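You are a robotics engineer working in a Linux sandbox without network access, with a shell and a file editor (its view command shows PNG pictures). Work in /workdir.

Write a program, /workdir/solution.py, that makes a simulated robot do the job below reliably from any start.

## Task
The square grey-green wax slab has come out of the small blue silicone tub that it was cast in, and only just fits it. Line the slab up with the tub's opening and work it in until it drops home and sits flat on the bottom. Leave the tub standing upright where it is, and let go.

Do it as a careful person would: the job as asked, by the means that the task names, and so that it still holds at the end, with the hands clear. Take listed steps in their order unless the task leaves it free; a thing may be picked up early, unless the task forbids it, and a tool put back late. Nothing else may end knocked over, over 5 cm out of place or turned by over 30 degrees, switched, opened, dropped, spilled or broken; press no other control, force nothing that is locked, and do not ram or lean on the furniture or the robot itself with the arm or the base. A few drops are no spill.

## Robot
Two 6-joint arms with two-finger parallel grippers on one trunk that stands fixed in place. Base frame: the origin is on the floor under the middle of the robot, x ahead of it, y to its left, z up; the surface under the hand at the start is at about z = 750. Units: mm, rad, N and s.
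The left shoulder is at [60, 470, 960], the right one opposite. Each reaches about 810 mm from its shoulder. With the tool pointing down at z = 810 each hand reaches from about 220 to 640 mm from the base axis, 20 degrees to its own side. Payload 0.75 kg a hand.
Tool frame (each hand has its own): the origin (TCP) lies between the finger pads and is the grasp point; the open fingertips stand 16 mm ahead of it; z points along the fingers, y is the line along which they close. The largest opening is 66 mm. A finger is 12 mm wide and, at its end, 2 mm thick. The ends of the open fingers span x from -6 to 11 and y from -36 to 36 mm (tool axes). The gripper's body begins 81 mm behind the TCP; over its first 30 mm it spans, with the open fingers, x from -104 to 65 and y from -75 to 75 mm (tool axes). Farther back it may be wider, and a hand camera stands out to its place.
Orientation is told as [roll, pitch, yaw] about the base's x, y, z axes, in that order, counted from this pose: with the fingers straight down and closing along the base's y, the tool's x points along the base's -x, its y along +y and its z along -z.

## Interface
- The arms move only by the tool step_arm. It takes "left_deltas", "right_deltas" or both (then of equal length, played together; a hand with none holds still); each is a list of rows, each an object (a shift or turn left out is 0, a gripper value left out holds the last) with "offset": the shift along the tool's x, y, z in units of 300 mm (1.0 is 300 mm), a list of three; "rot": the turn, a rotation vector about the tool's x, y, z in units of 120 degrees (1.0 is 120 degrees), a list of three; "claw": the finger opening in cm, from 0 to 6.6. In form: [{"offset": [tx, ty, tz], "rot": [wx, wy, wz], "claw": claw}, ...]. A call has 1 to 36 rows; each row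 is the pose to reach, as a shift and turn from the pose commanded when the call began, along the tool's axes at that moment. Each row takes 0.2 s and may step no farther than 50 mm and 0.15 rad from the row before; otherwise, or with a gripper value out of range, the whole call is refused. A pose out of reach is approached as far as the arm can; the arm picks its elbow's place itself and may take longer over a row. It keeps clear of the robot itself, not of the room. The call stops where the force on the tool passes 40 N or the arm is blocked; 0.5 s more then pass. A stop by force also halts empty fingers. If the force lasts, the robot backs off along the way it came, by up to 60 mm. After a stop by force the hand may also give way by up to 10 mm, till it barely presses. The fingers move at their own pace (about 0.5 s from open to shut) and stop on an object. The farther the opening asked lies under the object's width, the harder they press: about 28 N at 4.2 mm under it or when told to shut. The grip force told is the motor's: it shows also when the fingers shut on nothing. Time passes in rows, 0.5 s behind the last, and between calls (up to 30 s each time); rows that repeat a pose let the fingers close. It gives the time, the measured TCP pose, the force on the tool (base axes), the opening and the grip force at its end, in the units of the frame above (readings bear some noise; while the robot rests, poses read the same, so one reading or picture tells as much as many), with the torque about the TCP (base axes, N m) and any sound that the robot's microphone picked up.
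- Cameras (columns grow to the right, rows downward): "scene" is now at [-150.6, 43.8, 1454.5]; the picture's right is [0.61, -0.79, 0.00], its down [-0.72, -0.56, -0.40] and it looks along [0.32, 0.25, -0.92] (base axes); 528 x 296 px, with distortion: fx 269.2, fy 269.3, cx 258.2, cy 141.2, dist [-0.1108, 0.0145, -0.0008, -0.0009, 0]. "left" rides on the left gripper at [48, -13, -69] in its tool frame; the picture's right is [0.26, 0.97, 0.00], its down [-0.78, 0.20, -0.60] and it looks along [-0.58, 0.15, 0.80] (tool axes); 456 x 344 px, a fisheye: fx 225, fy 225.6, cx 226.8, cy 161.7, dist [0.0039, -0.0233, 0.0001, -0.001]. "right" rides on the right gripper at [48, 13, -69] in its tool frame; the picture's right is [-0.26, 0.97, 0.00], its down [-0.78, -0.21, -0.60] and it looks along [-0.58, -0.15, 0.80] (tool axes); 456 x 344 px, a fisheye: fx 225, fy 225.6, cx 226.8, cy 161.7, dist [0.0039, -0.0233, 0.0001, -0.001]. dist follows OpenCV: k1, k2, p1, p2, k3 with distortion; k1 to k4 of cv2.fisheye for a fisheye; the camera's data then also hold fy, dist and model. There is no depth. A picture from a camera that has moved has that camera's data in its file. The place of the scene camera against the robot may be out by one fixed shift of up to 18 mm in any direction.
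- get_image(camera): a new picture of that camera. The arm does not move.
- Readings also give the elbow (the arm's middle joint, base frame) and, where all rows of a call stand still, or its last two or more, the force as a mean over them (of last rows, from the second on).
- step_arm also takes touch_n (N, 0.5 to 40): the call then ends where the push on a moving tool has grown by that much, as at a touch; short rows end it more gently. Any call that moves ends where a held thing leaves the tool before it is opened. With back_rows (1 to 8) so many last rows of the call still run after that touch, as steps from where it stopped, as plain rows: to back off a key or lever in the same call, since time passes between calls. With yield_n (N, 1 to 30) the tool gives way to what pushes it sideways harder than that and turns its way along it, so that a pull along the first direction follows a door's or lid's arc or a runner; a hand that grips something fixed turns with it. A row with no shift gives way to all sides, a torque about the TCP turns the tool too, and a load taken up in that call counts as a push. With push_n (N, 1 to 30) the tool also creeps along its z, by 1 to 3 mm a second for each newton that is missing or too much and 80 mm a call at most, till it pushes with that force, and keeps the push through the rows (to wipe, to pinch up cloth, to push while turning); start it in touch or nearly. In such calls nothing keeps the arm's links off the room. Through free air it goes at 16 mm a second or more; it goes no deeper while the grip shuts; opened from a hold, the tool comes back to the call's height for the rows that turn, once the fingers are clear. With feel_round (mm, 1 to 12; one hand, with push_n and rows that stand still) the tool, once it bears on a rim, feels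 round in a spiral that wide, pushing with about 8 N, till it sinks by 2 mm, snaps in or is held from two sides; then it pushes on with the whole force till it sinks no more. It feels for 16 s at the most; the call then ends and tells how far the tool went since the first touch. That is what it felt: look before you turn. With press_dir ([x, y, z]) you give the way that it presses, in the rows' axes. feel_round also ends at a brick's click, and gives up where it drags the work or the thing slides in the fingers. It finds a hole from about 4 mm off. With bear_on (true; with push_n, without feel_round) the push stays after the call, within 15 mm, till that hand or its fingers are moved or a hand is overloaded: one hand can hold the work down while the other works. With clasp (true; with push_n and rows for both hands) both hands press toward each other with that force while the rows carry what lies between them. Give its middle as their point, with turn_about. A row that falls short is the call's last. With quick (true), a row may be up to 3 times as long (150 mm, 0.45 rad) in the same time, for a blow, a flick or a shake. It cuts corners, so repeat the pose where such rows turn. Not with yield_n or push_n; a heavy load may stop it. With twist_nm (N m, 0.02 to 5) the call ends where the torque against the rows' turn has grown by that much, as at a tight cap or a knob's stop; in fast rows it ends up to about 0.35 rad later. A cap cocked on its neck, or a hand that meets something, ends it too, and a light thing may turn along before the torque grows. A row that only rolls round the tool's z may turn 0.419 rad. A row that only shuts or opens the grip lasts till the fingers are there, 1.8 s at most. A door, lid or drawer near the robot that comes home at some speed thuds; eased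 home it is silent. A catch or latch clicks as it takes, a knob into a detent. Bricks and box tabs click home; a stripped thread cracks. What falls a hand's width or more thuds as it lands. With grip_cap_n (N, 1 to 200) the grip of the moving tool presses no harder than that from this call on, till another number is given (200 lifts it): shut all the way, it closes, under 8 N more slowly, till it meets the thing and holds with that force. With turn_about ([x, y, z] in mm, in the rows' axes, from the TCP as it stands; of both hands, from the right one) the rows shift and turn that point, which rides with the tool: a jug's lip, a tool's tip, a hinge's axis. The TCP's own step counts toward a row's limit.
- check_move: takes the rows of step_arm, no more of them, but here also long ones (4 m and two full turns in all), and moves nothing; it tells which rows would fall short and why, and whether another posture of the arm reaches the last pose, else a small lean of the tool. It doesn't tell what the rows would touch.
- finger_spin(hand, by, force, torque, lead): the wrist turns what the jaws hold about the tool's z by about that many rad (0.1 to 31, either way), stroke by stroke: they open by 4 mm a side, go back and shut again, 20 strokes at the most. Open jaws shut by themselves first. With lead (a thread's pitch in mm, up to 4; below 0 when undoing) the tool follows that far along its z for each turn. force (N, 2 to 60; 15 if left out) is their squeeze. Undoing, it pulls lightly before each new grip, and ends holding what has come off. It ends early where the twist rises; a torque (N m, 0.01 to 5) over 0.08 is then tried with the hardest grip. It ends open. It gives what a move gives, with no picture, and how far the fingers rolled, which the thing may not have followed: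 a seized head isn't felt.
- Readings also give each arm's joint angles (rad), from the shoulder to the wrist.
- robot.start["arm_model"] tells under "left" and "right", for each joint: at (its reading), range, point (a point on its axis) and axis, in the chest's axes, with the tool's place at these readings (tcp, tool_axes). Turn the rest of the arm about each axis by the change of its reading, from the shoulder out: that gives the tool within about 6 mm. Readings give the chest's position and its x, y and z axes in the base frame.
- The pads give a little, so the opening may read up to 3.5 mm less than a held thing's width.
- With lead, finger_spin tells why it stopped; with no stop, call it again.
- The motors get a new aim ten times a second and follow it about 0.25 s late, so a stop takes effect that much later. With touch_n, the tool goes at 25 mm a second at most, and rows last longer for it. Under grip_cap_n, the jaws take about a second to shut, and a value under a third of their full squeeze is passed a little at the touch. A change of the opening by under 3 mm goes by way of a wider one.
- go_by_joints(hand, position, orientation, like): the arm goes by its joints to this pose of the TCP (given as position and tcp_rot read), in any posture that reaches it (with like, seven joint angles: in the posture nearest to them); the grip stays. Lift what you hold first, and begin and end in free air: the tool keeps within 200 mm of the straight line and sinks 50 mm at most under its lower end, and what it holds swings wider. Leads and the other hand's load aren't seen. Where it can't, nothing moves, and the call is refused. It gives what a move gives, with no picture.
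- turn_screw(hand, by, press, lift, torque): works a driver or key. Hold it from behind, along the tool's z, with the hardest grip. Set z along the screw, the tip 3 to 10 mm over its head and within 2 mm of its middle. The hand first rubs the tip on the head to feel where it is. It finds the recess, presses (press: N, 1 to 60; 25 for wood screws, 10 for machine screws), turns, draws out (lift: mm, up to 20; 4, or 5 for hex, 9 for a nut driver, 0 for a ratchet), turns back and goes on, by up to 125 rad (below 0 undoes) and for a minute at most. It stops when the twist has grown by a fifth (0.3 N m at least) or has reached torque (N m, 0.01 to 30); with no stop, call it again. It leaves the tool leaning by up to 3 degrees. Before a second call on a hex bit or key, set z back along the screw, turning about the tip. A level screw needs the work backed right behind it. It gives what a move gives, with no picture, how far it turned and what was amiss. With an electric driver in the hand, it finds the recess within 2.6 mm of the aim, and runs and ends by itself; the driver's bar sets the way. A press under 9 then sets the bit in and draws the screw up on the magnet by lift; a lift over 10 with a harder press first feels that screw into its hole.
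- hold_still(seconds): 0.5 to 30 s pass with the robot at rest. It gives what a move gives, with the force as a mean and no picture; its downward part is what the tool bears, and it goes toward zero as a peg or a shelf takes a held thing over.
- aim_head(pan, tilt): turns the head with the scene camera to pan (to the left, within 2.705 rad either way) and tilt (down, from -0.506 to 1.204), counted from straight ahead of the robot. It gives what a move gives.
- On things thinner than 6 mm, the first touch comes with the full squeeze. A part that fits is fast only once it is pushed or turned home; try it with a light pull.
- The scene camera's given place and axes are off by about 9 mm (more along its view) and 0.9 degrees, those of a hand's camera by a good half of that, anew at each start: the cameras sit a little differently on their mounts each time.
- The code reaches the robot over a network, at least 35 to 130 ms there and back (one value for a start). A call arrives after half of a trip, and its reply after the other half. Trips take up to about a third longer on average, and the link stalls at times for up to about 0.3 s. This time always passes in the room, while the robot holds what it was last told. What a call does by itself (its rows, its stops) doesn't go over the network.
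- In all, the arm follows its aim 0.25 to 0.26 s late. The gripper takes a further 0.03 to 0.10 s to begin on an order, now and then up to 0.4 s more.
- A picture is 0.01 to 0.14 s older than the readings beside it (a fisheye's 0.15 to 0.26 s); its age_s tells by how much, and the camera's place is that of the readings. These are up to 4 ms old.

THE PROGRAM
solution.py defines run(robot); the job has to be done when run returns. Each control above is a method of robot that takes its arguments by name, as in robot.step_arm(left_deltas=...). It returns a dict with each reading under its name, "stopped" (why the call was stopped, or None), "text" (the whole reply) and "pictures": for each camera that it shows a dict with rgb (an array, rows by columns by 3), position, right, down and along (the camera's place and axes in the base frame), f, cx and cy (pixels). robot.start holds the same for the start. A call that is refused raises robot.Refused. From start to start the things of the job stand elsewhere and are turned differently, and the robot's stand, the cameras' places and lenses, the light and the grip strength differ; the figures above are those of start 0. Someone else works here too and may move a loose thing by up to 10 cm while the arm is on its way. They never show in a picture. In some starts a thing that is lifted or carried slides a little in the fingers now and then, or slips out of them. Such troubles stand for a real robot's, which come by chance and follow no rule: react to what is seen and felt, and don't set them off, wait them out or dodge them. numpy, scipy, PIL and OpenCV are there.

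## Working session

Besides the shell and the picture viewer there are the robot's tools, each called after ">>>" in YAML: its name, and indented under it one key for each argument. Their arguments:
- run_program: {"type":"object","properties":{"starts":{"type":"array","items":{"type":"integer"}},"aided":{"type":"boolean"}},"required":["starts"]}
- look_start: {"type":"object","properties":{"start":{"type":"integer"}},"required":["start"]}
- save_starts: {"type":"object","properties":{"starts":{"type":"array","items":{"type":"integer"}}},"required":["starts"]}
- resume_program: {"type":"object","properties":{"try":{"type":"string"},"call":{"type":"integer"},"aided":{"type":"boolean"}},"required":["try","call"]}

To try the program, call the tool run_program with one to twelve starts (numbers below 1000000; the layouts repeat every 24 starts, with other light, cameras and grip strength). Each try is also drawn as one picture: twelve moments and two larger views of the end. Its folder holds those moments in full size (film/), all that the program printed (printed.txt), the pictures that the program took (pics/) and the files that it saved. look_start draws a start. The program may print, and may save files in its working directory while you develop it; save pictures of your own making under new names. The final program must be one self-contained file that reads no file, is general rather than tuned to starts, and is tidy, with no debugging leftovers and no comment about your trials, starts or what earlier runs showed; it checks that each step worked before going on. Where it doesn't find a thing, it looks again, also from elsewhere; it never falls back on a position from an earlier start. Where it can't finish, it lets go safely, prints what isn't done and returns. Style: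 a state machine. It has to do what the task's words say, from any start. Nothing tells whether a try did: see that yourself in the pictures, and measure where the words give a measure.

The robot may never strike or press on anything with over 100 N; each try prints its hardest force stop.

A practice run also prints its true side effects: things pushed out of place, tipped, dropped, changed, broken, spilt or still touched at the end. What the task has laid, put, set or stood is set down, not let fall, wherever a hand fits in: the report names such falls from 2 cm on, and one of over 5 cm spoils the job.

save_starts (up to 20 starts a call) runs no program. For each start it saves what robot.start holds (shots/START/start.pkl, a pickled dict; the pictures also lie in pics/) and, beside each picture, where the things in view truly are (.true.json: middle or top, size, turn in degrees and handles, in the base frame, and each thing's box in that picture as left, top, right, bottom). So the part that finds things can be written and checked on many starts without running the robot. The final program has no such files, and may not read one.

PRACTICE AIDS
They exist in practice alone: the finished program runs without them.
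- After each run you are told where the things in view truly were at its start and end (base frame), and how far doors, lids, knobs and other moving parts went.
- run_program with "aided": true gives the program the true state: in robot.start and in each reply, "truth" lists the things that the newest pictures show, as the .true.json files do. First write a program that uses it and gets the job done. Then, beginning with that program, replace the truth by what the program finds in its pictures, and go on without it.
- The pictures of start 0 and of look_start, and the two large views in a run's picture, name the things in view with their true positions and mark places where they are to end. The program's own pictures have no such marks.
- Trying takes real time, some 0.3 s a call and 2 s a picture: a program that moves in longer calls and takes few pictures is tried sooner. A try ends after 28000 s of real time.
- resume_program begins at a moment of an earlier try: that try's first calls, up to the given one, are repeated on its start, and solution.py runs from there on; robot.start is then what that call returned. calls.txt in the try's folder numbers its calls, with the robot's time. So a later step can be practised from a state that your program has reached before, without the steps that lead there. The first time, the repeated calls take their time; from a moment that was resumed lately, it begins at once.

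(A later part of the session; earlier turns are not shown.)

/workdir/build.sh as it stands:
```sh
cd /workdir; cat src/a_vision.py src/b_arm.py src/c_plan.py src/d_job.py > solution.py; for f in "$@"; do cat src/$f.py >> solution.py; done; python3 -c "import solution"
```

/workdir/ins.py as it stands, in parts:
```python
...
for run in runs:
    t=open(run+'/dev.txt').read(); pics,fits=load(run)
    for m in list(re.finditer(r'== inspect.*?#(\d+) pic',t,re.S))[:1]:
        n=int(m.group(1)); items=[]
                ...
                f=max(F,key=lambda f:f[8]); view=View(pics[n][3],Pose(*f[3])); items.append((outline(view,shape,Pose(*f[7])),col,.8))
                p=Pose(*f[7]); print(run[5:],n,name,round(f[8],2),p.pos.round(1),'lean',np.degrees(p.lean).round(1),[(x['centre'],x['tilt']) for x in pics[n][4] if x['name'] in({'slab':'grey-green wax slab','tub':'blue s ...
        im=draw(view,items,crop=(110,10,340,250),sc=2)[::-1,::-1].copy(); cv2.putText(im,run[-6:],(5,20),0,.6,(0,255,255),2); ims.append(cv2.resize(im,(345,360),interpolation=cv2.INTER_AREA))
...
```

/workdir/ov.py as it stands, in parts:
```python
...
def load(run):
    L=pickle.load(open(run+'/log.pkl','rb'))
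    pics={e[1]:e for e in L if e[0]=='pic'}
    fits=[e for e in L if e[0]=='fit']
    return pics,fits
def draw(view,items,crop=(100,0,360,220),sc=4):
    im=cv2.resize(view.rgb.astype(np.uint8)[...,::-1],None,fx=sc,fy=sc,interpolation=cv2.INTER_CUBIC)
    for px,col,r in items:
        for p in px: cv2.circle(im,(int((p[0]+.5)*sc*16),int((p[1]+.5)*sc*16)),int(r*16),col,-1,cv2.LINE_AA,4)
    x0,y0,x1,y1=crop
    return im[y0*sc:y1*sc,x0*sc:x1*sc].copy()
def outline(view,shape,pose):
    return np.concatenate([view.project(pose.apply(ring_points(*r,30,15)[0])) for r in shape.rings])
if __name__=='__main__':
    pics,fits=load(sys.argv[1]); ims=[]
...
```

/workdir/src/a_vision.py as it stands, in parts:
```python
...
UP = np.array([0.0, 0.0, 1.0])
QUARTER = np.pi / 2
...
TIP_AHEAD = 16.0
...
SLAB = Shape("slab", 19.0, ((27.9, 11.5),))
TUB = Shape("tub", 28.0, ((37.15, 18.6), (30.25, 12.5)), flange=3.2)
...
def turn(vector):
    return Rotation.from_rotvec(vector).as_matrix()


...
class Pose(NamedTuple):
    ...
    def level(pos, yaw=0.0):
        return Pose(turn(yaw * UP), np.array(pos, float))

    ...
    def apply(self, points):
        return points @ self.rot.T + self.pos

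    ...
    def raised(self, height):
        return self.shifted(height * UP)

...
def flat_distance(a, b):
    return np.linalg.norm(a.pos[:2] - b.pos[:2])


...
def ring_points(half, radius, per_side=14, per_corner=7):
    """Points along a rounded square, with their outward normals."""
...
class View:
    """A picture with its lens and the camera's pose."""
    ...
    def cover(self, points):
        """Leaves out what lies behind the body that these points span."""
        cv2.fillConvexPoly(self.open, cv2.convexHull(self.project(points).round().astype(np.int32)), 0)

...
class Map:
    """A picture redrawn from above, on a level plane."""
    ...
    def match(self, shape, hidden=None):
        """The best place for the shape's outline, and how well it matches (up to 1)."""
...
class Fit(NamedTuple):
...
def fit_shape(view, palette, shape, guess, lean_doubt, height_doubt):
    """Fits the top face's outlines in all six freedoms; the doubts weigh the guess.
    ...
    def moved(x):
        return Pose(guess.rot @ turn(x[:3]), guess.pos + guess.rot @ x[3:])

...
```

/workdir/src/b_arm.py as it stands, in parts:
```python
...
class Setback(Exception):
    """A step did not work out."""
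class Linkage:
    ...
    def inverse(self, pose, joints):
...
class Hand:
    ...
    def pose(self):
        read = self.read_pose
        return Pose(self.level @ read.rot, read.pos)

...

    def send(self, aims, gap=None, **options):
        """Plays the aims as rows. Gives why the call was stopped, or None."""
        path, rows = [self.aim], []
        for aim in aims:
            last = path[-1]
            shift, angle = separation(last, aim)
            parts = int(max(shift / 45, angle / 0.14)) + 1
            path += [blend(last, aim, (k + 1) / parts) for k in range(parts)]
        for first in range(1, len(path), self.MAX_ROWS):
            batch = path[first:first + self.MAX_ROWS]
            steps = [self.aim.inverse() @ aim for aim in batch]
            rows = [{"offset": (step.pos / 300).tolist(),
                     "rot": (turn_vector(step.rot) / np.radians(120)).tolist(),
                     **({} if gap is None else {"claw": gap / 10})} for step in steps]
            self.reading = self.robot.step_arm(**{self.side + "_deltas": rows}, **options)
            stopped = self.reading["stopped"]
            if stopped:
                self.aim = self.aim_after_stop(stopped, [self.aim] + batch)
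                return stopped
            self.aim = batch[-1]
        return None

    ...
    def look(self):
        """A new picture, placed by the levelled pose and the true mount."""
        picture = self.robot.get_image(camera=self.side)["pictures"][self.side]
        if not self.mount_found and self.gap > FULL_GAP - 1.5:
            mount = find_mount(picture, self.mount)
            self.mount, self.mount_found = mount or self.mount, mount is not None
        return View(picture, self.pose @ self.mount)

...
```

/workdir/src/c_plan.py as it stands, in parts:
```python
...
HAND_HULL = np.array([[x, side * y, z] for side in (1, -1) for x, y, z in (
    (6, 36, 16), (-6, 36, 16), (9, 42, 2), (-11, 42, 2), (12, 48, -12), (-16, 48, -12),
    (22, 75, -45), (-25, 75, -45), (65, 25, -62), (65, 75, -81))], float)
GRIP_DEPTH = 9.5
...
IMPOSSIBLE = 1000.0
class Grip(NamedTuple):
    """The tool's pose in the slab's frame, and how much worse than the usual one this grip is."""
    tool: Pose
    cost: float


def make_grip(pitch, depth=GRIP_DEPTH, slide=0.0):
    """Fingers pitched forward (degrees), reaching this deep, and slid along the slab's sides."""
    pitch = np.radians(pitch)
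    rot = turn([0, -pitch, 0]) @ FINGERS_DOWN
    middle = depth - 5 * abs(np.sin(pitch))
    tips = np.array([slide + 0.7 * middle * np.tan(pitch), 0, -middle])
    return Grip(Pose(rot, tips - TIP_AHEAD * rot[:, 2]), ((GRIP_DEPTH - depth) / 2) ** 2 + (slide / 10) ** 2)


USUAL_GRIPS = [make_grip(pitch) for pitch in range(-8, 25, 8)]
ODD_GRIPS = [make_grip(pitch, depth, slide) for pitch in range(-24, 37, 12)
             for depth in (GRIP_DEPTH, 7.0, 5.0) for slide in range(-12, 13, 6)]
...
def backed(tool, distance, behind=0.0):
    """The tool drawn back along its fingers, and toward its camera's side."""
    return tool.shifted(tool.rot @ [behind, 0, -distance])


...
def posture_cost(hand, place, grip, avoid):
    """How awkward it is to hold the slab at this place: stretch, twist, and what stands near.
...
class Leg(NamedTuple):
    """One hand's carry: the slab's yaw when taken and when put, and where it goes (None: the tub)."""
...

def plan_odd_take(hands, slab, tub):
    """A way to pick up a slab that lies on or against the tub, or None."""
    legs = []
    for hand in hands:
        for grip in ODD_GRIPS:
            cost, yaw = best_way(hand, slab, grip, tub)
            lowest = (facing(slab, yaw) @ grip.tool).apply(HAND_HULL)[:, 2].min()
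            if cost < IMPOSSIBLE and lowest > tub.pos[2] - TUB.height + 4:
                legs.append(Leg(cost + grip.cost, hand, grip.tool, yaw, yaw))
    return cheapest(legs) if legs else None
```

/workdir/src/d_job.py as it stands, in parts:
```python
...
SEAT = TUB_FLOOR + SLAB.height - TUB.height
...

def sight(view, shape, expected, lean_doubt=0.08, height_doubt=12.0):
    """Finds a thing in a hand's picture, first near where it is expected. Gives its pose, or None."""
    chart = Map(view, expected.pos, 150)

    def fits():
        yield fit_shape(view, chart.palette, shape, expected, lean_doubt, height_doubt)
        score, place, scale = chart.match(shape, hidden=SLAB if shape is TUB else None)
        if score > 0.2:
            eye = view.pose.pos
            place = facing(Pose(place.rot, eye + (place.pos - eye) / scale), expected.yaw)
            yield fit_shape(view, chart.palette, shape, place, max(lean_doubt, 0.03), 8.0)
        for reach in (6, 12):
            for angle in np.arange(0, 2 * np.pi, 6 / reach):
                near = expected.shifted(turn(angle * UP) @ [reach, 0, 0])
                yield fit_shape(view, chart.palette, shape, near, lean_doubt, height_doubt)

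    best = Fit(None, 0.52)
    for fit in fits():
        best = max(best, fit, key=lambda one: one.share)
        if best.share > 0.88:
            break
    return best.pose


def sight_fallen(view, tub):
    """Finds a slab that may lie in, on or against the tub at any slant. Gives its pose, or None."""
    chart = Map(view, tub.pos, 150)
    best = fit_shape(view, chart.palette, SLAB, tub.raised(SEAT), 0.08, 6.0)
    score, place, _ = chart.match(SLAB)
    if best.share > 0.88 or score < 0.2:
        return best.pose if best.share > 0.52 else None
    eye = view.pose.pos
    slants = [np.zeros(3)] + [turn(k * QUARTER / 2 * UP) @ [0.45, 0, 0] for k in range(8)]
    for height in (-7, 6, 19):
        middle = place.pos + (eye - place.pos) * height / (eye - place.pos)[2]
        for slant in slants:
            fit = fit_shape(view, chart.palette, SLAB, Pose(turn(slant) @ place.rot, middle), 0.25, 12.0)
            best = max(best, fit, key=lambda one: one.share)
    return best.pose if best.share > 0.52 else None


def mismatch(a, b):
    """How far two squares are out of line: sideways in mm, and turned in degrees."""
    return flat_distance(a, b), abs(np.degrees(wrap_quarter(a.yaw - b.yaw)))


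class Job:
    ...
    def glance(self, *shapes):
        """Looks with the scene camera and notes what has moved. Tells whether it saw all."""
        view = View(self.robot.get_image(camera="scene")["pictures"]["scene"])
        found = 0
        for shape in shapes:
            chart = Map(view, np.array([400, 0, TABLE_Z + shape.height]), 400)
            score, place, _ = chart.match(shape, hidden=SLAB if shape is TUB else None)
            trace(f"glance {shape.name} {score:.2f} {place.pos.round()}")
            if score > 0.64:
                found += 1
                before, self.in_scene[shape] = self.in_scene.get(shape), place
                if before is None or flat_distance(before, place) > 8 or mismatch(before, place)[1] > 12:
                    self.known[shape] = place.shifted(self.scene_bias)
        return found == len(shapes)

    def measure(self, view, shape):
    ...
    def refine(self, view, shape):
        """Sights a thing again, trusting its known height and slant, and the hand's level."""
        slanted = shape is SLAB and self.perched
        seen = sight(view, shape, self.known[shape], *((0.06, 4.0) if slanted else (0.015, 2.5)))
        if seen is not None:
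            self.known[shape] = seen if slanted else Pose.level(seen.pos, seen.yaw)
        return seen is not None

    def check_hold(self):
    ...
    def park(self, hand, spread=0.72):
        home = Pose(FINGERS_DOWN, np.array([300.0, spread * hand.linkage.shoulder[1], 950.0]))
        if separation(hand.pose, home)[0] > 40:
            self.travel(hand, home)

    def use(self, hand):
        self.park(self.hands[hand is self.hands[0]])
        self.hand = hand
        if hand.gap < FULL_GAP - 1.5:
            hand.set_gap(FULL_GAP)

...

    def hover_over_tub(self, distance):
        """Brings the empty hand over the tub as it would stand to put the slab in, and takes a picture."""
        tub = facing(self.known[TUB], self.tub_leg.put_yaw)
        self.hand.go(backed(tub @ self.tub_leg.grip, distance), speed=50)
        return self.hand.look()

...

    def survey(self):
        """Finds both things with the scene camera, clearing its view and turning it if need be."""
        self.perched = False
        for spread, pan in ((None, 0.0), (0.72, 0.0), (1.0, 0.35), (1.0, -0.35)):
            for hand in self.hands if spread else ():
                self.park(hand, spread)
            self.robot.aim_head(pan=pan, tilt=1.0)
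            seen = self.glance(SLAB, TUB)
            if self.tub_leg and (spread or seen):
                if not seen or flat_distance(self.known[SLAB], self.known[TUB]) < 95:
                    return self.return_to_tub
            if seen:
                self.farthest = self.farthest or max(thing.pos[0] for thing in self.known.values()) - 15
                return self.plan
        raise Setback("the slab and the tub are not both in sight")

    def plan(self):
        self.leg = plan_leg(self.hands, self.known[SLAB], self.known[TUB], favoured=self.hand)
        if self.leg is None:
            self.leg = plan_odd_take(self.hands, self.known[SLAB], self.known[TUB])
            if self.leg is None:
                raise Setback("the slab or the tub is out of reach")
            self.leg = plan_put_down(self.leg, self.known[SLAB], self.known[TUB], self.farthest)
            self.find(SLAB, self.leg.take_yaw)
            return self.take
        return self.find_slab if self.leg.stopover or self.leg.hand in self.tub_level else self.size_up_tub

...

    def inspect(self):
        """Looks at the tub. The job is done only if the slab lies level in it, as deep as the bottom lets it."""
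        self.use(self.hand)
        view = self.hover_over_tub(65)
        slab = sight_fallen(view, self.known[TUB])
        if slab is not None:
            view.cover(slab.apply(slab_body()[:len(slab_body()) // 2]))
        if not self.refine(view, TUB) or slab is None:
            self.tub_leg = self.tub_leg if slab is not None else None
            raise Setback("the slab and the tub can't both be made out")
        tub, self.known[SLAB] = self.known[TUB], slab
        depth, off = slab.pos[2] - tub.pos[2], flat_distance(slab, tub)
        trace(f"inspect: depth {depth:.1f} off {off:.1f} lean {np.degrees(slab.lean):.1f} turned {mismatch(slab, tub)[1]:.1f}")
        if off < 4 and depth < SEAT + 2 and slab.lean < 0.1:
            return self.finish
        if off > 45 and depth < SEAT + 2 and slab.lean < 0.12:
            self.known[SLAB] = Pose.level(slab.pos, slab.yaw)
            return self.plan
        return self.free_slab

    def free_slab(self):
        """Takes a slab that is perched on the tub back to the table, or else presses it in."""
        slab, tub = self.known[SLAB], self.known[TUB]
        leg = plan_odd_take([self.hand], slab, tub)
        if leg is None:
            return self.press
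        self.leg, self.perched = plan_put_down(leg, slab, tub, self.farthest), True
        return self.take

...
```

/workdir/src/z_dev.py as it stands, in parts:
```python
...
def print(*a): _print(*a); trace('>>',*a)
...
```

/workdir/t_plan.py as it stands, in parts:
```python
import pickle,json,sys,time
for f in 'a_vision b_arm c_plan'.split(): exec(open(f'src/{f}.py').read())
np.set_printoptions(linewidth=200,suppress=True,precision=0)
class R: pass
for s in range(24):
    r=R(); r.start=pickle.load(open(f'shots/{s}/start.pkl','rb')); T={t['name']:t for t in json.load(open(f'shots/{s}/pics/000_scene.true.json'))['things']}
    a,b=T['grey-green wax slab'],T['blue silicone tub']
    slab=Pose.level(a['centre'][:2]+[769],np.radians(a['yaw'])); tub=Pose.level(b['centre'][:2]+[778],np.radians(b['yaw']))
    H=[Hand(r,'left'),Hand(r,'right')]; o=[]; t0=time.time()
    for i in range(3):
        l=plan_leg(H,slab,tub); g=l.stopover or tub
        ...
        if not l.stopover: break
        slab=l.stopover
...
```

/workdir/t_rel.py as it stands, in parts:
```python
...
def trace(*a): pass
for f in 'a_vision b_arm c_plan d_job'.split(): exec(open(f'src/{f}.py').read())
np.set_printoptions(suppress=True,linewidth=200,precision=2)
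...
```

View /workdir/m.png

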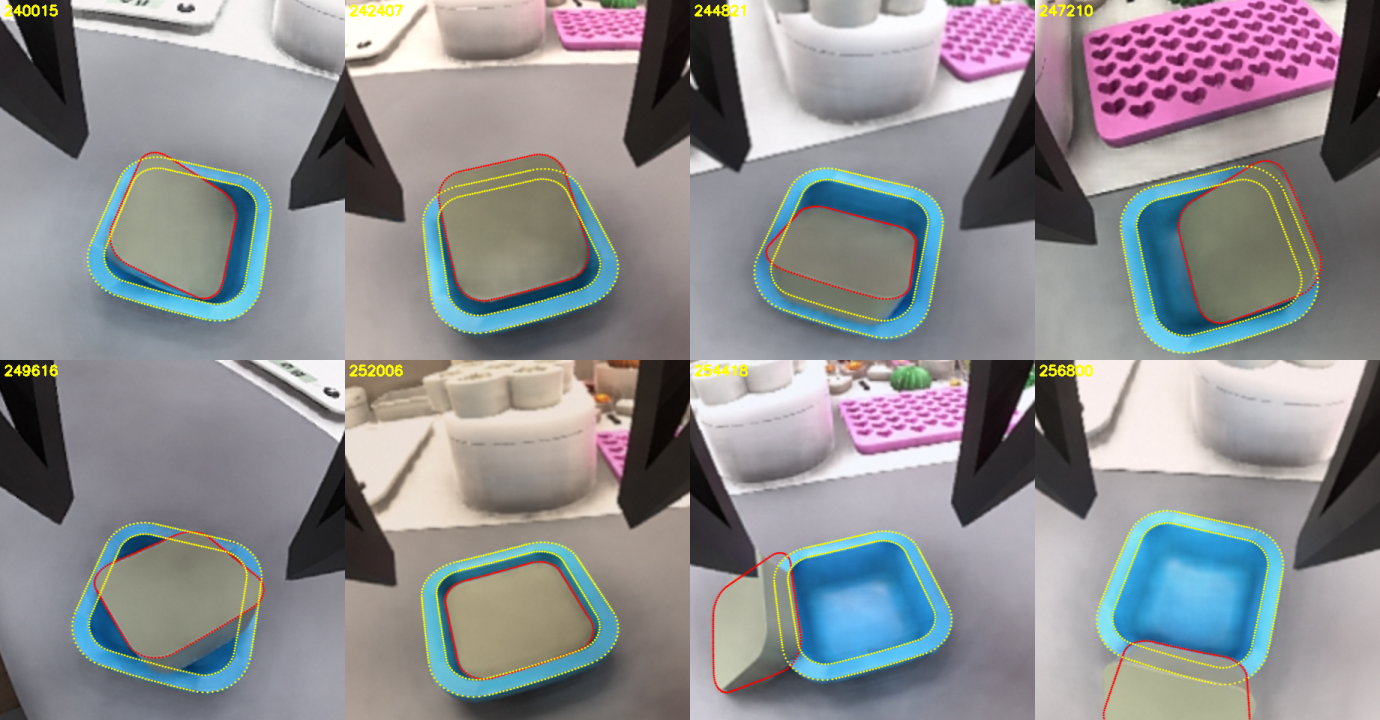

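```bash
cd /workdir; python3 - <<'E'
import re
p='/workdir/src/d_job.py'; s=open(p).read()
a=s.index('def sight_fallen'); b=s.index('def mismatch')
s=s[:a]+'''def sight_fallen(view, tub):
    """The best fit for a slab that may lie in, on, against or beside the tub, at any slant."""
    chart = Map(view, tub.pos, 150)
    best = fit_shape(view, chart.palette, SLAB, tub.raised(SEAT), 0.08, 6.0)
    score, blob, _ = chart.match(SLAB)
    if best.share > 0.88 or score < 0.2:
        return best
    lies = [(blob.rot, -18), (blob.rot, -14), (blob.rot, 9)]
    for rot in (blob.rot, tub.rot, tub.rot @ turn(QUARTER / 2 * UP)):
        for way in np.arange(8) * QUARTER / 2:
            axis = turn(way * UP)[:, 0]
            lies += [(rot @ turn(0.45 * axis), 0), (rot @ turn(0.85 * axis), -4)]
    ray = view.pose.pos - blob.pos
    for rot, height in lies:
        top = blob.pos + ray * height / ray[2] + rot[:, 2] * SLAB.height / 2
        best = better(best, fit_shape(view, chart.palette, SLAB, Pose(rot, top), 0.25, 12.0))
    return better(best, fit_shape(view, chart.palette, SLAB, best.pose, 0.25, 12.0))


'''+s[b:]
s=s.replace('''def sight(view''','''def better(*fits):
    return max(fits, key=lambda fit: fit.share)


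def sight(view''',1)
s=s.replace("best = max(best, fit, key=lambda one: one.share)","best = better(best, fit)")
open(p,'w').write(s)
E
cat > t_fall.py <<'E'
import sys,re,pickle,glob,cv2,time,numpy as np
from multiprocessing import Pool
def trace(*a): pass
runs=sys.argv[1:]
exec(open('ov.py').read().split("if __name__")[0])
for f in 'b_arm c_plan d_job'.split(): exec(open(f'src/{f}.py').read())
def one(a):
    run,n,pic,ft,T=a; t0=time.time()
    view=View(pic,Pose(*ft[3])); tub=Pose(*ft[7]); f=sight_fallen(view,tub); p=f.pose
    s,t=([x for x in T if x['name']==k][0] for k in('grey-green wax slab','blue silicone tub'))
    c=p.pos-9.5*p.rot[:,2]-tub.pos+[0,0,14]
    print(run[5:],n,f'share {f.share:.2f} lean {np.degrees(p.lean):.0f} true {s["tilt"]} err',(c-(np.array(s['centre'])-t['centre'])).round(1),f'{time.time()-t0:.1f}s',flush=True)
    im=draw(view,[(outline(view,SLAB,p),(0,0,255),.8)],crop=(110,0,340,240),sc=2)[::-1,::-1].copy(); cv2.putText(im,f'{run[-6:]} {n}',(5,20),0,.6,(0,255,255),2)
    return cv2.resize(im,(287,300),interpolation=cv2.INTER_AREA)
C=[]
for run in runs:
    t=open(run+'/dev.txt').read(); pics,fits=load(run)
    for m in list(re.finditer(r'== inspect.*?#(\d+) pic',t,re.S))[:1]:
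        n=int(m.group(1)); F=[f for f in fits if f[1]==n and f[2]=='tub']
        C.append((run,n,pics[n][3],max(F,key=lambda f:f[8]),pics[n][4]))
with Pool(2) as P: ims=P.map(one,C)
while len(ims)%4: ims.append(0*ims[0])
cv2.imwrite('m.png',np.vstack([np.hstack(ims[i:i+4]) for i in range(0,len(ims),4)]))
E
python3 t_fall.py runs/013_*
```

```text
013_start240015 33 share 0.95 lean 31 true 32 err [ 0.9  0.7 -0.5] 0.2s
013_start242407 37 share 0.96 lean 28 true 33 err [ 0.3 -0.  -0.8] 0.2s
013_start247210 33 share 0.88 lean 38 true 41 err [-0.3  0.1  0.6] 3.4s
013_start244821 35 share 0.90 lean 33 true 34 err [0.2 0.7 0. ] 4.2s
013_start252006 33 share 0.96 lean 0 true 0 err [-0.1  0.4  0.1] 0.2s
013_start249616 33 share 0.95 lean 18 true 19 err [-0.3  0.3 -0.9] 2.9s
013_start254418 35 share 0.86 lean 45 true 46 err [-0.3  0.6 -0.6] 4.2s
013_start256800 33 share 1.00 lean 49 true 50 err [-0.2 -0.8 -0.6] 3.5s
```

```bash
cd /workdir; python3 - <<'E'
p='/workdir/src/d_job.py'; s=open(p).read()
a=s.index('    def inspect'); b=s.index('    def free_slab')
s=s[:a]+'''    def inspect(self):
        """Looks at the tub. The job is done only if the slab lies level in it, as deep as the bottom lets it."""
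        self.use(self.hand)
        for distance, behind, least_share in ((65, 0, 0.78), (110, 35, 0.72), (95, -20, 0.6)):
            view = self.hover_over_tub(distance, behind)
            slab, share = sight_fallen(view, self.known[TUB])
            if share > least_share:
                view.cover(slab.apply(ring_points(*SLAB.rings[0])[0]))
                if self.refine(view, TUB):
                    break
        else:
            raise Setback("the slab and the tub can't both be made out")
        tub, self.known[SLAB] = self.known[TUB], slab
        depth, off = slab.pos[2] - tub.pos[2], flat_distance(slab, tub)
        trace(f"inspect: depth {depth:.1f} off {off:.1f} lean {np.degrees(slab.lean):.1f} turned {mismatch(slab, tub)[1]:.1f}")
        if off < 4 and depth < SEAT + 2 and slab.lean < 0.1:
            return self.finish
        if off > 45 and depth < 0 and slab.lean < 0.15:
            self.known[SLAB] = Pose.level(slab.pos, slab.yaw)
            return self.plan
        return self.free_slab

'''+s[b:]
s=s.replace('''    def hover_over_tub(self, distance):''','''    def hover_over_tub(self, distance, behind=0.0):''').replace("backed(tub @ self.tub_leg.grip, distance), speed=50","backed(tub @ self.tub_leg.grip, distance, behind), speed=50")
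a=s.index('    def survey'); b=s.index('    def plan(self')
s=s[:a]+'''    def survey(self):
        """Finds both things with the scene camera, clearing its view and turning it if need be.

        A slab that has fallen on the tub hides it in part, and calls for a close look.
        """
        self.perched = False
        for spread, pan in ((None, 0.0), (0.72, 0.0), (1.0, 0.35), (1.0, -0.35)):
            for hand in self.hands if spread else ():
                self.park(hand, spread)
            self.robot.aim_head(pan=pan, tilt=1.0)
            seen = self.glance(SLAB, TUB)
            if self.tub_leg and (SLAB in seen or spread):
                if SLAB not in seen or flat_distance(self.known[SLAB], self.known[TUB]) < 95:
                    return self.return_to_tub
            if SLAB in seen and TUB in self.known:
                self.farthest = self.farthest or max(thing.pos[0] for thing in self.known.values()) - 15
                return self.plan
        raise Setback("the slab and the tub are not both in sight")

'''+s[b:]
s=s.replace('''notes what has moved. Tells whether it saw all."""''','''notes what has moved. Gives the shapes that it saw."""''')
s=s.replace("        found = 0\n","        seen = []\n").replace("                found += 1\n","                seen.append(shape)\n").replace("        return found == len(shapes)\n","        return seen\n")
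open(p,'w').write(s)

p='/workdir/src/c_plan.py'; s=open(p).read()
a=s.index('def plan_odd_take')
s=s[:a]+'''def plan_odd_take(hands, slab, tub):
    """A way to pick up a slab that lies on or against the tub, or None."""
    legs = []
    for hand in hands:
        for grip in ODD_GRIPS:
            for way in (facing(slab, yaw) for yaw in (-QUARTER, 0, QUARTER)):
                cost = posture_cost(hand, way, grip, tub) + grip.cost
                lowest = (way @ grip.tool).apply(HAND_HULL)[:, 2].min()
                if cost < IMPOSSIBLE and lowest > tub.pos[2] - TUB.height + 4:
                    legs.append(Leg(cost, hand, grip.tool, way.yaw, way.yaw))
    for leg in sorted(legs, key=lambda leg: leg.cost):
        tool = facing(slab, leg.take_yaw) @ leg.grip
        if leg.hand.can_pose(tool) and leg.hand.can_pose(backed(tool, 65)):
            return leg
    return None
'''
s=s.replace('''    tips = np.array([slide + 0.7 * middle * np.tan(pitch), 0, -middle])
    return Grip(Pose(rot, tips - TIP_AHEAD * rot[:, 2]), ((GRIP_DEPTH - depth) / 2) ** 2 + (slide / 10) ** 2)
''','''    tips = np.array([slide + 0.7 * middle * np.tan(pitch), 0, -middle])
    cost = ((GRIP_DEPTH - depth) / 2) ** 2 + (slide / 10) ** 2 + ((pitch - 0.07) / 0.35) ** 2
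    return Grip(Pose(rot, tips - TIP_AHEAD * rot[:, 2]), cost)
''')
s=s.replace('''    """The tool's pose in the slab's frame, and how much worse than the usual one this grip is."""''','''    """The tool's pose in the slab's frame, and how poor this grip is for laying the slab down."""''')
s=s.replace("(22, 75, -45), (-25, 75, -45), (65, 25, -62), (65, 75, -81))","(22, 75, -45), (-25, 75, -45), (65, 25, -62), (65, 75, -81), (-104, 75, -81))")
open(p,'w').write(s)

p='/workdir/src/b_arm.py'; s=open(p).read()
s=s.replace('''    def send(self, aims''','''    def can_pose(self, pose):
        """Whether the joints reach this pose with some travel to spare."""
        try:
            joints = self.linkage.inverse(Pose(self.level.T @ pose.rot, pose.pos), self.joints)
        except Setback:
            return False
        return np.abs(joints[:, None] - self.linkage.limits).min() > 0.12

    def send(self, aims''')
open(p,'w').write(s)
E
sh build.sh y_prov z_dev; python3 t_plan.py | cut -c1-60 | awk '{print $1,$4,$5,$6}' | tr '\n' ';'
python3 -c "
for k,l in ((6,18),(7,0),(8,2),(9,13),(10,4),(11,1),(12,5),(14,11)): print((100+k)*2400+l+24,end=', ')"
```

```text
0 left c1.3 p-0;1 right c2.0 p8;2 left c0.7 p-0;3 left c5.8 p8;4 left c2.0 p-8;5 left c0.8 p-8;6 right c3.1 p24;7 right c1.7 p16;8 left c5.8 p-0;9 left c3.6 p16;10 right c0.8 p-0;11 right c2.3 p16;12 right c2.3 p-8;13 right c1.8 p8;14 right c2.4 p8;15 left c0.1 p8;16 left c0.4 p-0;17 left c11.5 p24;18 right c2.1 p16;19 left c6.8 p8;20 left c7.2 p16;21 left c0.8 p8;22 left c6.9 p8;23 left c8.3 p16;254442, 256824, 259226, 261637, 264028, 266425, 268829, 273635, 
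```

>>> run_program:
  starts: [254442,256824,259226,261637,264028,266425,268829,273635]
  aided: true

```text
start 254442: the program ran to its end; ended at 281 s after 118 calls; force stops 0; side effects: none; picture: runs/014_start254442/film.png
truly, at the start (base frame, mm): grey-green wax slab middle [356.0, 36.0, 759.0], turned 61.0 degrees; blue tub top [415.0, -75.0, 754.0], turned -85.0 degrees; blue silicone tub middle [415.0, -75.0, 764.0], turned -85.0 degrees; seven-cup succulent mould middle [611.0, -13.0, 836.0], turned -80.0 degrees; pink heart mould middle [634.0, -191.0, 756.0], turned -87.0 degrees; tool case lid middle [673.0, -25.0, 815.0], turned to -0.0 degrees (shut 0.0, open 100.0); flat daisy mould middle [623.0, -411.0, 755.0], turned -77.0 degrees; lime wax heart middle [726.0, -283.0, 810.0], turned 159.0 degrees; white tool case middle [673.0, -25.0, 778.0], turned -90.0 degrees; ochre wax heart middle [716.0, -252.0, 754.0], turned 110.0 degrees; rose-shaped wax succulent middle [701.0, -318.0, 759.0], turned -90.0 degrees; green wax cactus middle [728.0, -195.0, 764.0], turned -82.0 degrees; small flower mould middle [584.0, -483.0, 756.0], turned -65.0 degrees; pointed wax succulent middle [702.0, -349.0, 758.0], turned -90.0 degrees; tulip glass of lime hearts middle [736.0, -289.0, 777.0], turned -39.0 degrees; orange daisy glass candle middle [761.0, -244.0, 771.0], turned -90.0 degrees
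truly, at the end (base frame, mm): grey-green wax slab middle [395.0, -19.0, 772.0], turned 10.0 degrees; blue tub top [415.0, -75.0, 754.0], turned -85.0 degrees; blue silicone tub middle [415.0, -75.0, 764.0], turned -85.0 degrees; round candle glass middle [610.0, 310.0, 773.0], turned -90.0 degrees; brown mailer box middle [602.0, 450.0, 763.0], turned -88.0 degrees; small flower mould middle [584.0, -483.0, 756.0], turned -65.0 degrees; flat daisy mould middle [623.0, -411.0, 755.0], turned -77.0 degrees; cactus mould middle [588.0, -538.0, 769.0], turned -90.0 degrees; pink heart mould middle [634.0, -191.0, 756.0], turned -87.0 degrees; round candle glass middle [700.0, 315.0, 773.0], turned -90.0 degrees; heat dial middle [628.0, -584.0, 778.0], turned to 0.0 degrees (shut 0.0, open 252.0); rose-shaped wax succulent middle [701.0, -318.0, 759.0], turned -90.0 degrees; pointed wax succulent middle [702.0, -349.0, 758.0], turned -90.0 degrees
truly, parts that move: tool case lid turns from 0 (shut) to 100 (open) degrees: -0 at the start, -0 to -0 on the way, -0 at the end; heat dial turns from 0 (shut) to 252 (open) degrees: 0 at the start, 0 to 0 on the way, 0 at the end
find_tub: the slab is not between the fingers
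press: the slab can't be gripped where it lies
press: the slab can't be gripped where it lies
press: the slab can't be gripped where it lies
press: the slab can't be gripped where it lies
press: the slab can't be gripped where it lies
press: the slab can't be gripped where it lies
press: the slab can't be gripped where it lies
press: the slab can't be gripped where it lies
press: the slab can't be gripped where it lies
press: the slab can't be gripped where it lies
Not done: the slab has not been seen to sit on the bottom of the tub.

start 256824: the program ran to its end; ended at 152 s after 82 calls; force stops 0; side effects: none; picture: runs/014_start256824/film.png
truly, at the start (base frame, mm): grey-green wax slab middle [252.0, 229.0, 759.0], turned 100.0 degrees; blue tub top [361.0, 18.0, 754.0], turned 80.0 degrees; blue silicone tub middle [361.0, 18.0, 764.0], turned 80.0 degrees; seven-cup succulent mould middle [511.0, -13.0, 836.0], turned -80.0 degrees; round candle glass middle [510.0, 310.0, 773.0], turned -90.0 degrees; tabbed wick middle [550.0, 365.0, 785.0], turned -90.0 degrees; kitchen scale tare button middle [489.0, 120.0, 769.0], slid to -0.0 (shut 0.0, open 2.0); tool case lid middle [573.0, -25.0, 815.0], turned to -0.0 degrees (shut 0.0, open 100.0); brown mailer box middle [502.0, 450.0, 763.0], turned -88.0 degrees; tabbed wick middle [582.0, 377.0, 785.0], turned -90.0 degrees; white tool case middle [573.0, -25.0, 778.0], turned -90.0 degrees; round candle glass middle [600.0, 315.0, 773.0], turned -90.0 degrees; tabbed wick middle [614.0, 389.0, 785.0], turned -90.0 degrees; pink heart mould middle [534.0, -191.0, 756.0], turned -87.0 degrees; rubber stamp middle [610.0, 450.0, 789.0], turned -85.0 degrees; kitchen scale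 middle [575.0, 175.0, 759.0], turned -90.0 degrees
truly, at the end (base frame, mm): grey-green wax slab middle [362.0, 19.0, 763.0], turned 81.0 degrees; blue tub top [361.0, 18.0, 754.0], turned 80.0 degrees; round candle glass middle [510.0, 310.0, 773.0], turned -90.0 degrees; brown mailer box middle [502.0, 450.0, 763.0], turned -88.0 degrees; tabbed wick middle [550.0, 365.0, 785.0], turned -90.0 degrees; small flower mould middle [484.0, -483.0, 756.0], turned -65.0 degrees; flat daisy mould middle [523.0, -411.0, 755.0], turned -77.0 degrees; tabbed wick middle [582.0, 377.0, 785.0], turned -90.0 degrees; cactus mould middle [488.0, -538.0, 769.0], turned -90.0 degrees; kitchen scale tare button middle [489.0, 120.0, 769.0], slid to -0.0 (shut 0.0, open 2.0); pink heart mould middle [534.0, -191.0, 756.0], turned -87.0 degrees; round candle glass middle [600.0, 315.0, 773.0], turned -90.0 degrees; tabbed wick middle [614.0, 389.0, 785.0], turned -90.0 degrees; rose-shaped wax succulent middle [601.0, -318.0, 759.0], turned -90.0 degrees; pointed wax succulent middle [602.0, -349.0, 758.0], turned -90.0 degrees; lime wax heart middle [626.0, -283.0, 810.0], turned 159.0 degrees
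truly, parts that move: kitchen scale tare button slides from 0 (shut) to 2 (open) mm: -0 at the start, -0 to -0 on the way, -0 at the end; tool case lid turns from 0 (shut) to 100 (open) degrees: -0 at the start, -0 to -0 on the way, -0 at the end
find_tub: the slab is not between the fingers
Done: the slab sits flat on the bottom of the upright tub, and the hands are clear.

start 259226: the program ran to its end; ended at 152 s after 83 calls; force stops 0; side effects: none; picture: runs/014_start259226/film.png
truly, at the start (base frame, mm): grey-green wax slab middle [410.0, 197.0, 759.0], turned 46.0 degrees; blue tub top [293.0, 54.0, 754.0], turned -131.0 degrees; brown mailer box middle [502.0, 400.0, 763.0], turned -88.0 degrees; tabbed wick middle [550.0, 315.0, 785.0], turned -90.0 degrees; tabbed wick middle [582.0, 327.0, 785.0], turned -90.0 degrees; round candle glass middle [510.0, 260.0, 773.0], turned -90.0 degrees; blue silicone tub middle [293.0, 54.0, 764.0], turned -131.0 degrees; rubber stamp middle [610.0, 400.0, 789.0], turned -85.0 degrees; tabbed wick middle [614.0, 339.0, 785.0], turned -90.0 degrees; seven-cup succulent mould middle [511.0, -63.0, 836.0], turned -80.0 degrees; ink pad middle [550.0, 545.0, 758.0], turned -90.0 degrees; round candle glass middle [600.0, 265.0, 773.0], turned -90.0 degrees; plain pink glass candle middle [775.0, 420.0, 1018.0], turned -90.0 degrees; kitchen scale tare button middle [489.0, 70.0, 769.0], slid to -0.0 (shut 0.0, open 2.0); tool case lid middle [573.0, -75.0, 815.0], turned to -0.0 degrees (shut 0.0, open 100.0); cup of lavender buds middle [780.0, 250.0, 1018.0], turned -90.0 degrees
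truly, at the end (base frame, mm): grey-green wax slab middle [294.0, 54.0, 763.0], turned 140.0 degrees; blue tub top [293.0, 54.0, 754.0], turned -131.0 degrees; brown mailer box middle [502.0, 400.0, 763.0], turned -88.0 degrees; round candle glass middle [510.0, 260.0, 773.0], turned -90.0 degrees; tabbed wick middle [550.0, 315.0, 785.0], turned -90.0 degrees; pink heart mould middle [534.0, -241.0, 756.0], turned -87.0 degrees; flat daisy mould middle [523.0, -461.0, 755.0], turned -77.0 degrees; tabbed wick middle [582.0, 327.0, 785.0], turned -90.0 degrees; blue silicone tub middle [293.0, 54.0, 764.0], turned -131.0 degrees; tabbed wick middle [614.0, 339.0, 785.0], turned -90.0 degrees; lime wax heart middle [626.0, -333.0, 810.0], turned 159.0 degrees; round candle glass middle [600.0, 265.0, 773.0], turned -90.0 degrees; rubber stamp middle [610.0, 400.0, 789.0], turned -85.0 degrees; rose-shaped wax succulent middle [601.0, -368.0, 759.0], turned -90.0 degrees; seven-cup succulent mould middle [511.0, -63.0, 836.0], turned -80.0 degrees; cactus mould middle [488.0, -588.0, 769.0], turned -90.0 degrees
truly, parts that move: kitchen scale tare button slides from 0 (shut) to 2 (open) mm: -0 at the start, -0 to -0 on the way, -0 at the end; tool case lid turns from 0 (shut) to 100 (open) degrees: -0 at the start, -0 to -0 on the way, -0 at the end
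find_tub: the slab is not between the fingers
Done: the slab sits flat on the bottom of the upright tub, and the hands are clear.

start 261637: the program ran to its end; ended at 137 s after 76 calls; force stops 0; side effects: none; picture: runs/014_start261637/film.png
truly, at the start (base frame, mm): grey-green wax slab middle [337.0, 2.0, 759.0], turned -100.0 degrees; blue tub top [427.0, -49.0, 754.0], turned -119.0 degrees; blue silicone tub middle [427.0, -49.0, 764.0], turned -119.0 degrees; seven-cup succulent mould middle [561.0, -13.0, 836.0], turned -80.0 degrees; kitchen scale tare button middle [539.0, 120.0, 769.0], slid to -0.0 (shut 0.0, open 2.0); tool case lid middle [623.0, -25.0, 815.0], turned to -0.0 degrees (shut 0.0, open 100.0); kitchen scale middle [625.0, 175.0, 759.0], turned -90.0 degrees; white tool case middle [623.0, -25.0, 778.0], turned -90.0 degrees; pink heart mould middle [584.0, -191.0, 756.0], turned -87.0 degrees; round candle glass middle [560.0, 310.0, 773.0], turned -90.0 degrees; lime wax heart middle [676.0, -283.0, 810.0], turned 159.0 degrees; round candle glass middle [650.0, 315.0, 773.0], turned -90.0 degrees
truly, at the end (base frame, mm): grey-green wax slab middle [428.0, -49.0, 763.0], turned -119.0 degrees; blue tub top [427.0, -49.0, 754.0], turned -119.0 degrees; round candle glass middle [560.0, 310.0, 773.0], turned -90.0 degrees; brown mailer box middle [552.0, 450.0, 763.0], turned -88.0 degrees; small flower mould middle [534.0, -483.0, 756.0], turned -65.0 degrees; flat daisy mould middle [573.0, -411.0, 755.0], turned -77.0 degrees; blue silicone tub middle [427.0, -49.0, 764.0], turned -119.0 degrees; cactus mould middle [538.0, -538.0, 769.0], turned -90.0 degrees; kitchen scale tare button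 middle [539.0, 120.0, 769.0], slid to -0.0 (shut 0.0, open 2.0); pink heart mould middle [584.0, -191.0, 756.0], turned -87.0 degrees; round candle glass middle [650.0, 315.0, 773.0], turned -90.0 degrees; rose-shaped wax succulent middle [651.0, -318.0, 759.0], turned -90.0 degrees; tabbed wick middle [664.0, 389.0, 785.0], turned -90.0 degrees; pointed wax succulent middle [652.0, -349.0, 758.0], turned -90.0 degrees; lime wax heart middle [676.0, -283.0, 810.0], turned 159.0 degrees; kitchen scale middle [625.0, 175.0, 759.0], turned -90.0 degrees
truly, parts that move: kitchen scale tare button slides from 0 (shut) to 2 (open) mm: -0 at the start, -0 to -0 on the way, -0 at the end; tool case lid turns from 0 (shut) to 100 (open) degrees: -0 at the start, -0 to -0 on the way, -0 at the end
find_tub: the slab is not between the fingers
Done: the slab sits flat on the bottom of the upright tub, and the hands are clear.

start 264028: the program ran to its end; ended at 144 s after 77 calls; force stops 0; side effects: none; picture: runs/014_start264028/film.png
truly, at the start (base frame, mm): grey-green wax slab middle [291.0, 120.0, 759.0], turned -51.0 degrees; blue tub top [235.0, 10.0, 754.0], turned -34.0 degrees; seven-cup succulent mould middle [511.0, -63.0, 836.0], turned -80.0 degrees; blue silicone tub middle [235.0, 10.0, 764.0], turned -34.0 degrees; tabbed wick middle [550.0, 315.0, 785.0], turned -90.0 degrees; brown mailer box middle [502.0, 400.0, 763.0], turned -88.0 degrees; round candle glass middle [510.0, 260.0, 773.0], turned -90.0 degrees; tabbed wick middle [582.0, 327.0, 785.0], turned -90.0 degrees; tool case lid middle [573.0, -75.0, 815.0], turned to -0.0 degrees (shut 0.0, open 100.0); kitchen scale tare button middle [489.0, 70.0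, 769.0], slid to -0.0 (shut 0.0, open 2.0); tabbed wick middle [614.0, 339.0, 785.0], turned -90.0 degrees; rubber stamp middle [610.0, 400.0, 789.0], turned -85.0 degrees; round candle glass middle [600.0, 265.0, 773.0], turned -90.0 degrees; white tool case middle [573.0, -75.0, 778.0], turned -90.0 degrees; ink pad middle [550.0, 545.0, 758.0], turned -90.0 degrees; plain pink glass candle middle [775.0, 420.0, 1018.0], turned -90.0 degrees
truly, at the end (base frame, mm): grey-green wax slab middle [236.0, 11.0, 763.0], turned -123.0 degrees; blue tub top [235.0, 10.0, 754.0], turned -34.0 degrees; brown mailer box middle [502.0, 400.0, 763.0], turned -88.0 degrees; round candle glass middle [510.0, 260.0, 773.0], turned -90.0 degrees; flat daisy mould middle [523.0, -461.0, 755.0], turned -77.0 degrees; pink heart mould middle [534.0, -241.0, 756.0], turned -87.0 degrees; lime wax heart middle [626.0, -333.0, 810.0], turned 159.0 degrees; rose-shaped wax succulent middle [601.0, -368.0, 759.0], turned -90.0 degrees; round candle glass middle [600.0, 265.0, 773.0], turned -90.0 degrees; cactus mould middle [487.0, -588.0, 769.0], turned -90.0 degrees; seven-cup succulent mould middle [511.0, -63.0, 836.0], turned -80.0 degrees; pointed wax succulent middle [602.0, -399.0, 758.0], turned -90.0 degrees; rubber stamp middle [610.0, 400.0, 789.0], turned -85.0 degrees; sage wax heart middle [640.0, -382.0, 803.0], turned 99.0 degrees; ochre wax heart middle [616.0, -302.0, 754.0], turned 110.0 degrees; ink pad middle [550.0, 545.0, 758.0], turned -90.0 degrees
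truly, parts that move: tool case lid turns from 0 (shut) to 100 (open) degrees: -0 at the start, -0 to -0 on the way, -0 at the end; kitchen scale tare button slides from 0 (shut) to 2 (open) mm: -0 at the start, -0 to -0 on the way, -0 at the end
find_tub: the slab is not between the fingers
Done: the slab sits flat on the bottom of the upright tub, and the hands are clear.

start 266425: the program ran to its end; ended at 162 s after 83 calls; force stops 0; side effects: none; picture: runs/014_start266425/film.png
truly, at the start (base frame, mm): grey-green wax slab middle [350.0, 35.0, 759.0], turned -100.0 degrees; blue tub top [367.0, -132.0, 754.0], turned -110.0 degrees; seven-cup succulent mould middle [561.0, -113.0, 836.0], turned -80.0 degrees; blue silicone tub middle [367.0, -132.0, 764.0], turned -110.0 degrees; pink heart mould middle [584.0, -291.0, 756.0], turned -87.0 degrees; tool case lid middle [623.0, -125.0, 815.0], turned to -0.0 degrees (shut 0.0, open 100.0); lime wax heart middle [676.0, -383.0, 810.0], turned 159.0 degrees; white tool case middle [623.0, -125.0, 778.0], turned -90.0 degrees; green wax cactus middle [678.0, -295.0, 764.0], turned -82.0 degrees; ochre wax heart middle [666.0, -352.0, 754.0], turned 110.0 degrees; lime wax heart middle [696.0, -380.0, 808.0], turned 27.0 degrees; rose-shaped wax succulent middle [651.0, -418.0, 759.0], turned -90.0 degrees; tulip glass of lime hearts middle [686.0, -389.0, 777.0], turned -39.0 degrees; black plastic spacer middle [698.0, -237.0, 753.0], turned -174.0 degrees; sage wax heart middle [690.0, -432.0, 803.0], turned 99.0 degrees; flat daisy mould middle [573.0, -511.0, 755.0], turned -77.0 degrees
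truly, at the end (base frame, mm): grey-green wax slab middle [364.0, -134.0, 763.0], turned -109.0 degrees; blue tub top [365.0, -133.0, 754.0], turned -109.0 degrees; blue silicone tub middle [365.0, -133.0, 764.0], turned -109.0 degrees; brown mailer box middle [552.0, 350.0, 763.0], turned -88.0 degrees; round candle glass middle [560.0, 210.0, 773.0], turned -90.0 degrees; pink heart mould middle [584.0, -291.0, 756.0], turned -87.0 degrees; tabbed wick middle [600.0, 265.0, 785.0], turned -90.0 degrees; seven-cup succulent mould middle [561.0, -113.0, 836.0], turned -80.0 degrees; ink pad middle [600.0, 495.0, 758.0], turned -90.0 degrees; flat daisy mould middle [573.0, -511.0, 755.0], turned -77.0 degrees; small flower mould middle [535.0, -583.0, 756.0], turned -65.0 degrees; rubber stamp middle [660.0, 350.0, 789.0], turned -85.0 degrees; lime wax heart middle [676.0, -383.0, 810.0], turned 159.0 degrees; tool case lid middle [623.0, -125.0, 815.0], turned to -0.0 degrees (shut 0.0, open 100.0); rose-shaped wax succulent middle [651.0, -418.0, 759.0], turned -90.0 degrees; round candle glass middle [650.0, 215.0, 773.0], turned -90.0 degrees
truly, parts that move: tool case lid turns from 0 (shut) to 100 (open) degrees: -0 at the start, -0 to -0 on the way, -0 at the end; kitchen scale tare button slides from 0 (shut) to 2 (open) mm: -0 at the start, -0 to -0 on the way, -0 at the end
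find_tub: the slab is not between the fingers
Done: the slab sits flat on the bottom of the upright tub, and the hands are clear.

start 268829: the program ran to its end; ended at 78 s after 36 calls; force stops 0; side effects: none; picture: runs/014_start268829/film.png
truly, at the start (base frame, mm): grey-green wax slab middle [369.0, 252.0, 759.0], turned -112.0 degrees; blue tub top [238.0, 39.0, 754.0], turned -154.0 degrees; blue silicone tub middle [238.0, 39.0, 764.0], turned -154.0 degrees; seven-cup succulent mould middle [511.0, -13.0, 836.0], turned -80.0 degrees; brown mailer box middle [502.0, 450.0, 763.0], turned -88.0 degrees; tabbed wick middle [550.0, 365.0, 785.0], turned -90.0 degrees; kitchen scale tare button middle [489.0, 120.0, 769.0], slid to -0.0 (shut 0.0, open 2.0); round candle glass middle [510.0, 310.0, 773.0], turned -90.0 degrees; tabbed wick middle [582.0, 377.0, 785.0], turned -90.0 degrees; ink pad middle [550.0, 595.0, 758.0], turned -90.0 degrees; tool case lid middle [573.0, -25.0, 815.0], turned to -0.0 degrees (shut 0.0, open 100.0); rubber stamp middle [610.0, 450.0, 789.0], turned -85.0 degrees; tabbed wick middle [614.0, 389.0, 785.0], turned -90.0 degrees; white tool case middle [573.0, -25.0, 778.0], turned -90.0 degrees; round candle glass middle [600.0, 315.0, 773.0], turned -90.0 degrees; kitchen scale middle [575.0, 175.0, 759.0], turned -90.0 degrees
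truly, at the end (base frame, mm): grey-green wax slab middle [238.0, 39.0, 763.0], turned -60.0 degrees; blue tub top [238.0, 39.0, 754.0], turned -153.0 degrees; round candle glass middle [510.0, 310.0, 773.0], turned -90.0 degrees; brown mailer box middle [502.0, 450.0, 763.0], turned -88.0 degrees; tabbed wick middle [550.0, 365.0, 785.0], turned -90.0 degrees; flat daisy mould middle [523.0, -411.0, 755.0], turned -77.0 degrees; small flower mould middle [485.0, -483.0, 756.0], turned -65.0 degrees; cactus mould middle [488.0, -538.0, 769.0], turned -90.0 degrees; tabbed wick middle [582.0, 377.0, 785.0], turned -90.0 degrees; kitchen scale tare button middle [489.0, 120.0, 769.0], slid to -0.0 (shut 0.0, open 2.0); pink heart mould middle [534.0, -191.0, 756.0], turned -87.0 degrees; round candle glass middle [600.0, 315.0, 773.0], turned -90.0 degrees; blue silicone tub middle [238.0, 39.0, 764.0], turned -153.0 degrees; rose-shaped wax succulent middle [601.0, -318.0, 759.0], turned -90.0 degrees; tabbed wick middle [614.0, 389.0, 785.0], turned -90.0 degrees; pointed wax succulent middle [602.0, -349.0, 758.0], turned -90.0 degrees
truly, parts that move: kitchen scale tare button slides from 0 (shut) to 2 (open) mm: -0 at the start, -0 to -0 on the way, -0 at the end; tool case lid turns from 0 (shut) to 100 (open) degrees: -0 at the start, -0 to -0 on the way, -0 at the end
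find_tub: the slab is not between the fingers
Done: the slab sits flat on the bottom of the upright tub, and the hands are clear.

start 273635: the program ran to its end; ended at 252 s after 99 calls; force stops 0; side effects: none; picture: runs/014_start273635/film.png
truly, at the start (base frame, mm): grey-green wax slab middle [355.0, 54.0, 759.0], turned 6.0 degrees; blue tub top [427.0, -118.0, 754.0], turned -11.0 degrees; blue silicone tub middle [427.0, -118.0, 764.0], turned -11.0 degrees; seven-cup succulent mould middle [611.0, -113.0, 836.0], turned -80.0 degrees; kitchen scale tare button middle [589.0, 20.0, 769.0], slid to -0.0 (shut 0.0, open 2.0); tool case lid middle [673.0, -125.0, 815.0], turned to -0.0 degrees (shut 0.0, open 100.0); round candle glass middle [610.0, 210.0, 773.0], turned -90.0 degrees; pink heart mould middle [634.0, -291.0, 756.0], turned -87.0 degrees; white tool case middle [673.0, -125.0, 778.0], turned -90.0 degrees; kitchen scale middle [675.0, 75.0, 759.0], turned -90.0 degrees; tabbed wick middle [650.0, 265.0, 785.0], turned -90.0 degrees; brown mailer box middle [602.0, 350.0, 763.0], turned -88.0 degrees; green wax cactus middle [728.0, -295.0, 764.0], turned -82.0 degrees; round candle glass middle [700.0, 215.0, 773.0], turned -90.0 degrees; plain white heart tealight middle [749.0, -204.0, 764.0], turned -90.0 degrees
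truly, at the end (base frame, mm): grey-green wax slab middle [435.0, -52.0, 759.0], turned 11.0 degrees; blue tub top [427.0, -118.0, 754.0], turned -11.0 degrees; blue silicone tub middle [427.0, -118.0, 764.0], turned -11.0 degrees; brown mailer box middle [602.0, 350.0, 763.0], turned -88.0 degrees; round candle glass middle [610.0, 210.0, 773.0], turned -90.0 degrees; pink heart mould middle [634.0, -291.0, 756.0], turned -87.0 degrees; tabbed wick middle [650.0, 265.0, 785.0], turned -90.0 degrees; seven-cup succulent mould middle [611.0, -113.0, 836.0], turned -80.0 degrees; flat daisy mould middle [623.0, -511.0, 755.0], turned -77.0 degrees; ink pad middle [650.0, 495.0, 758.0], turned -90.0 degrees; small flower mould middle [584.0, -583.0, 756.0], turned -65.0 degrees
truly, parts that move: kitchen scale tare button slides from 0 (shut) to 2 (open) mm: -0 at the start, -0 to -0 on the way, -0 at the end; tool case lid turns from 0 (shut) to 100 (open) degrees: -0 at the start, -0 to -0 on the way, -0 at the end
find_tub: the slab is not between the fingers
find_slab: the slab is not in the hand camera's sight
find_slab: the slab is not in the hand camera's sight
find_slab: the slab is not in the hand camera's sight
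find_slab: the slab is not in the hand camera's sight
find_slab: the slab is not in the hand camera's sight
find_slab: the slab is not in the hand camera's sight
find_slab: the slab is not in the hand camera's sight
find_slab: the slab is not in the hand camera's sight
find_slab: the slab is not in the hand camera's sight
find_slab: the slab is not in the hand camera's sight
Not done: the slab has not been seen to sit on the bottom of the tub.
```

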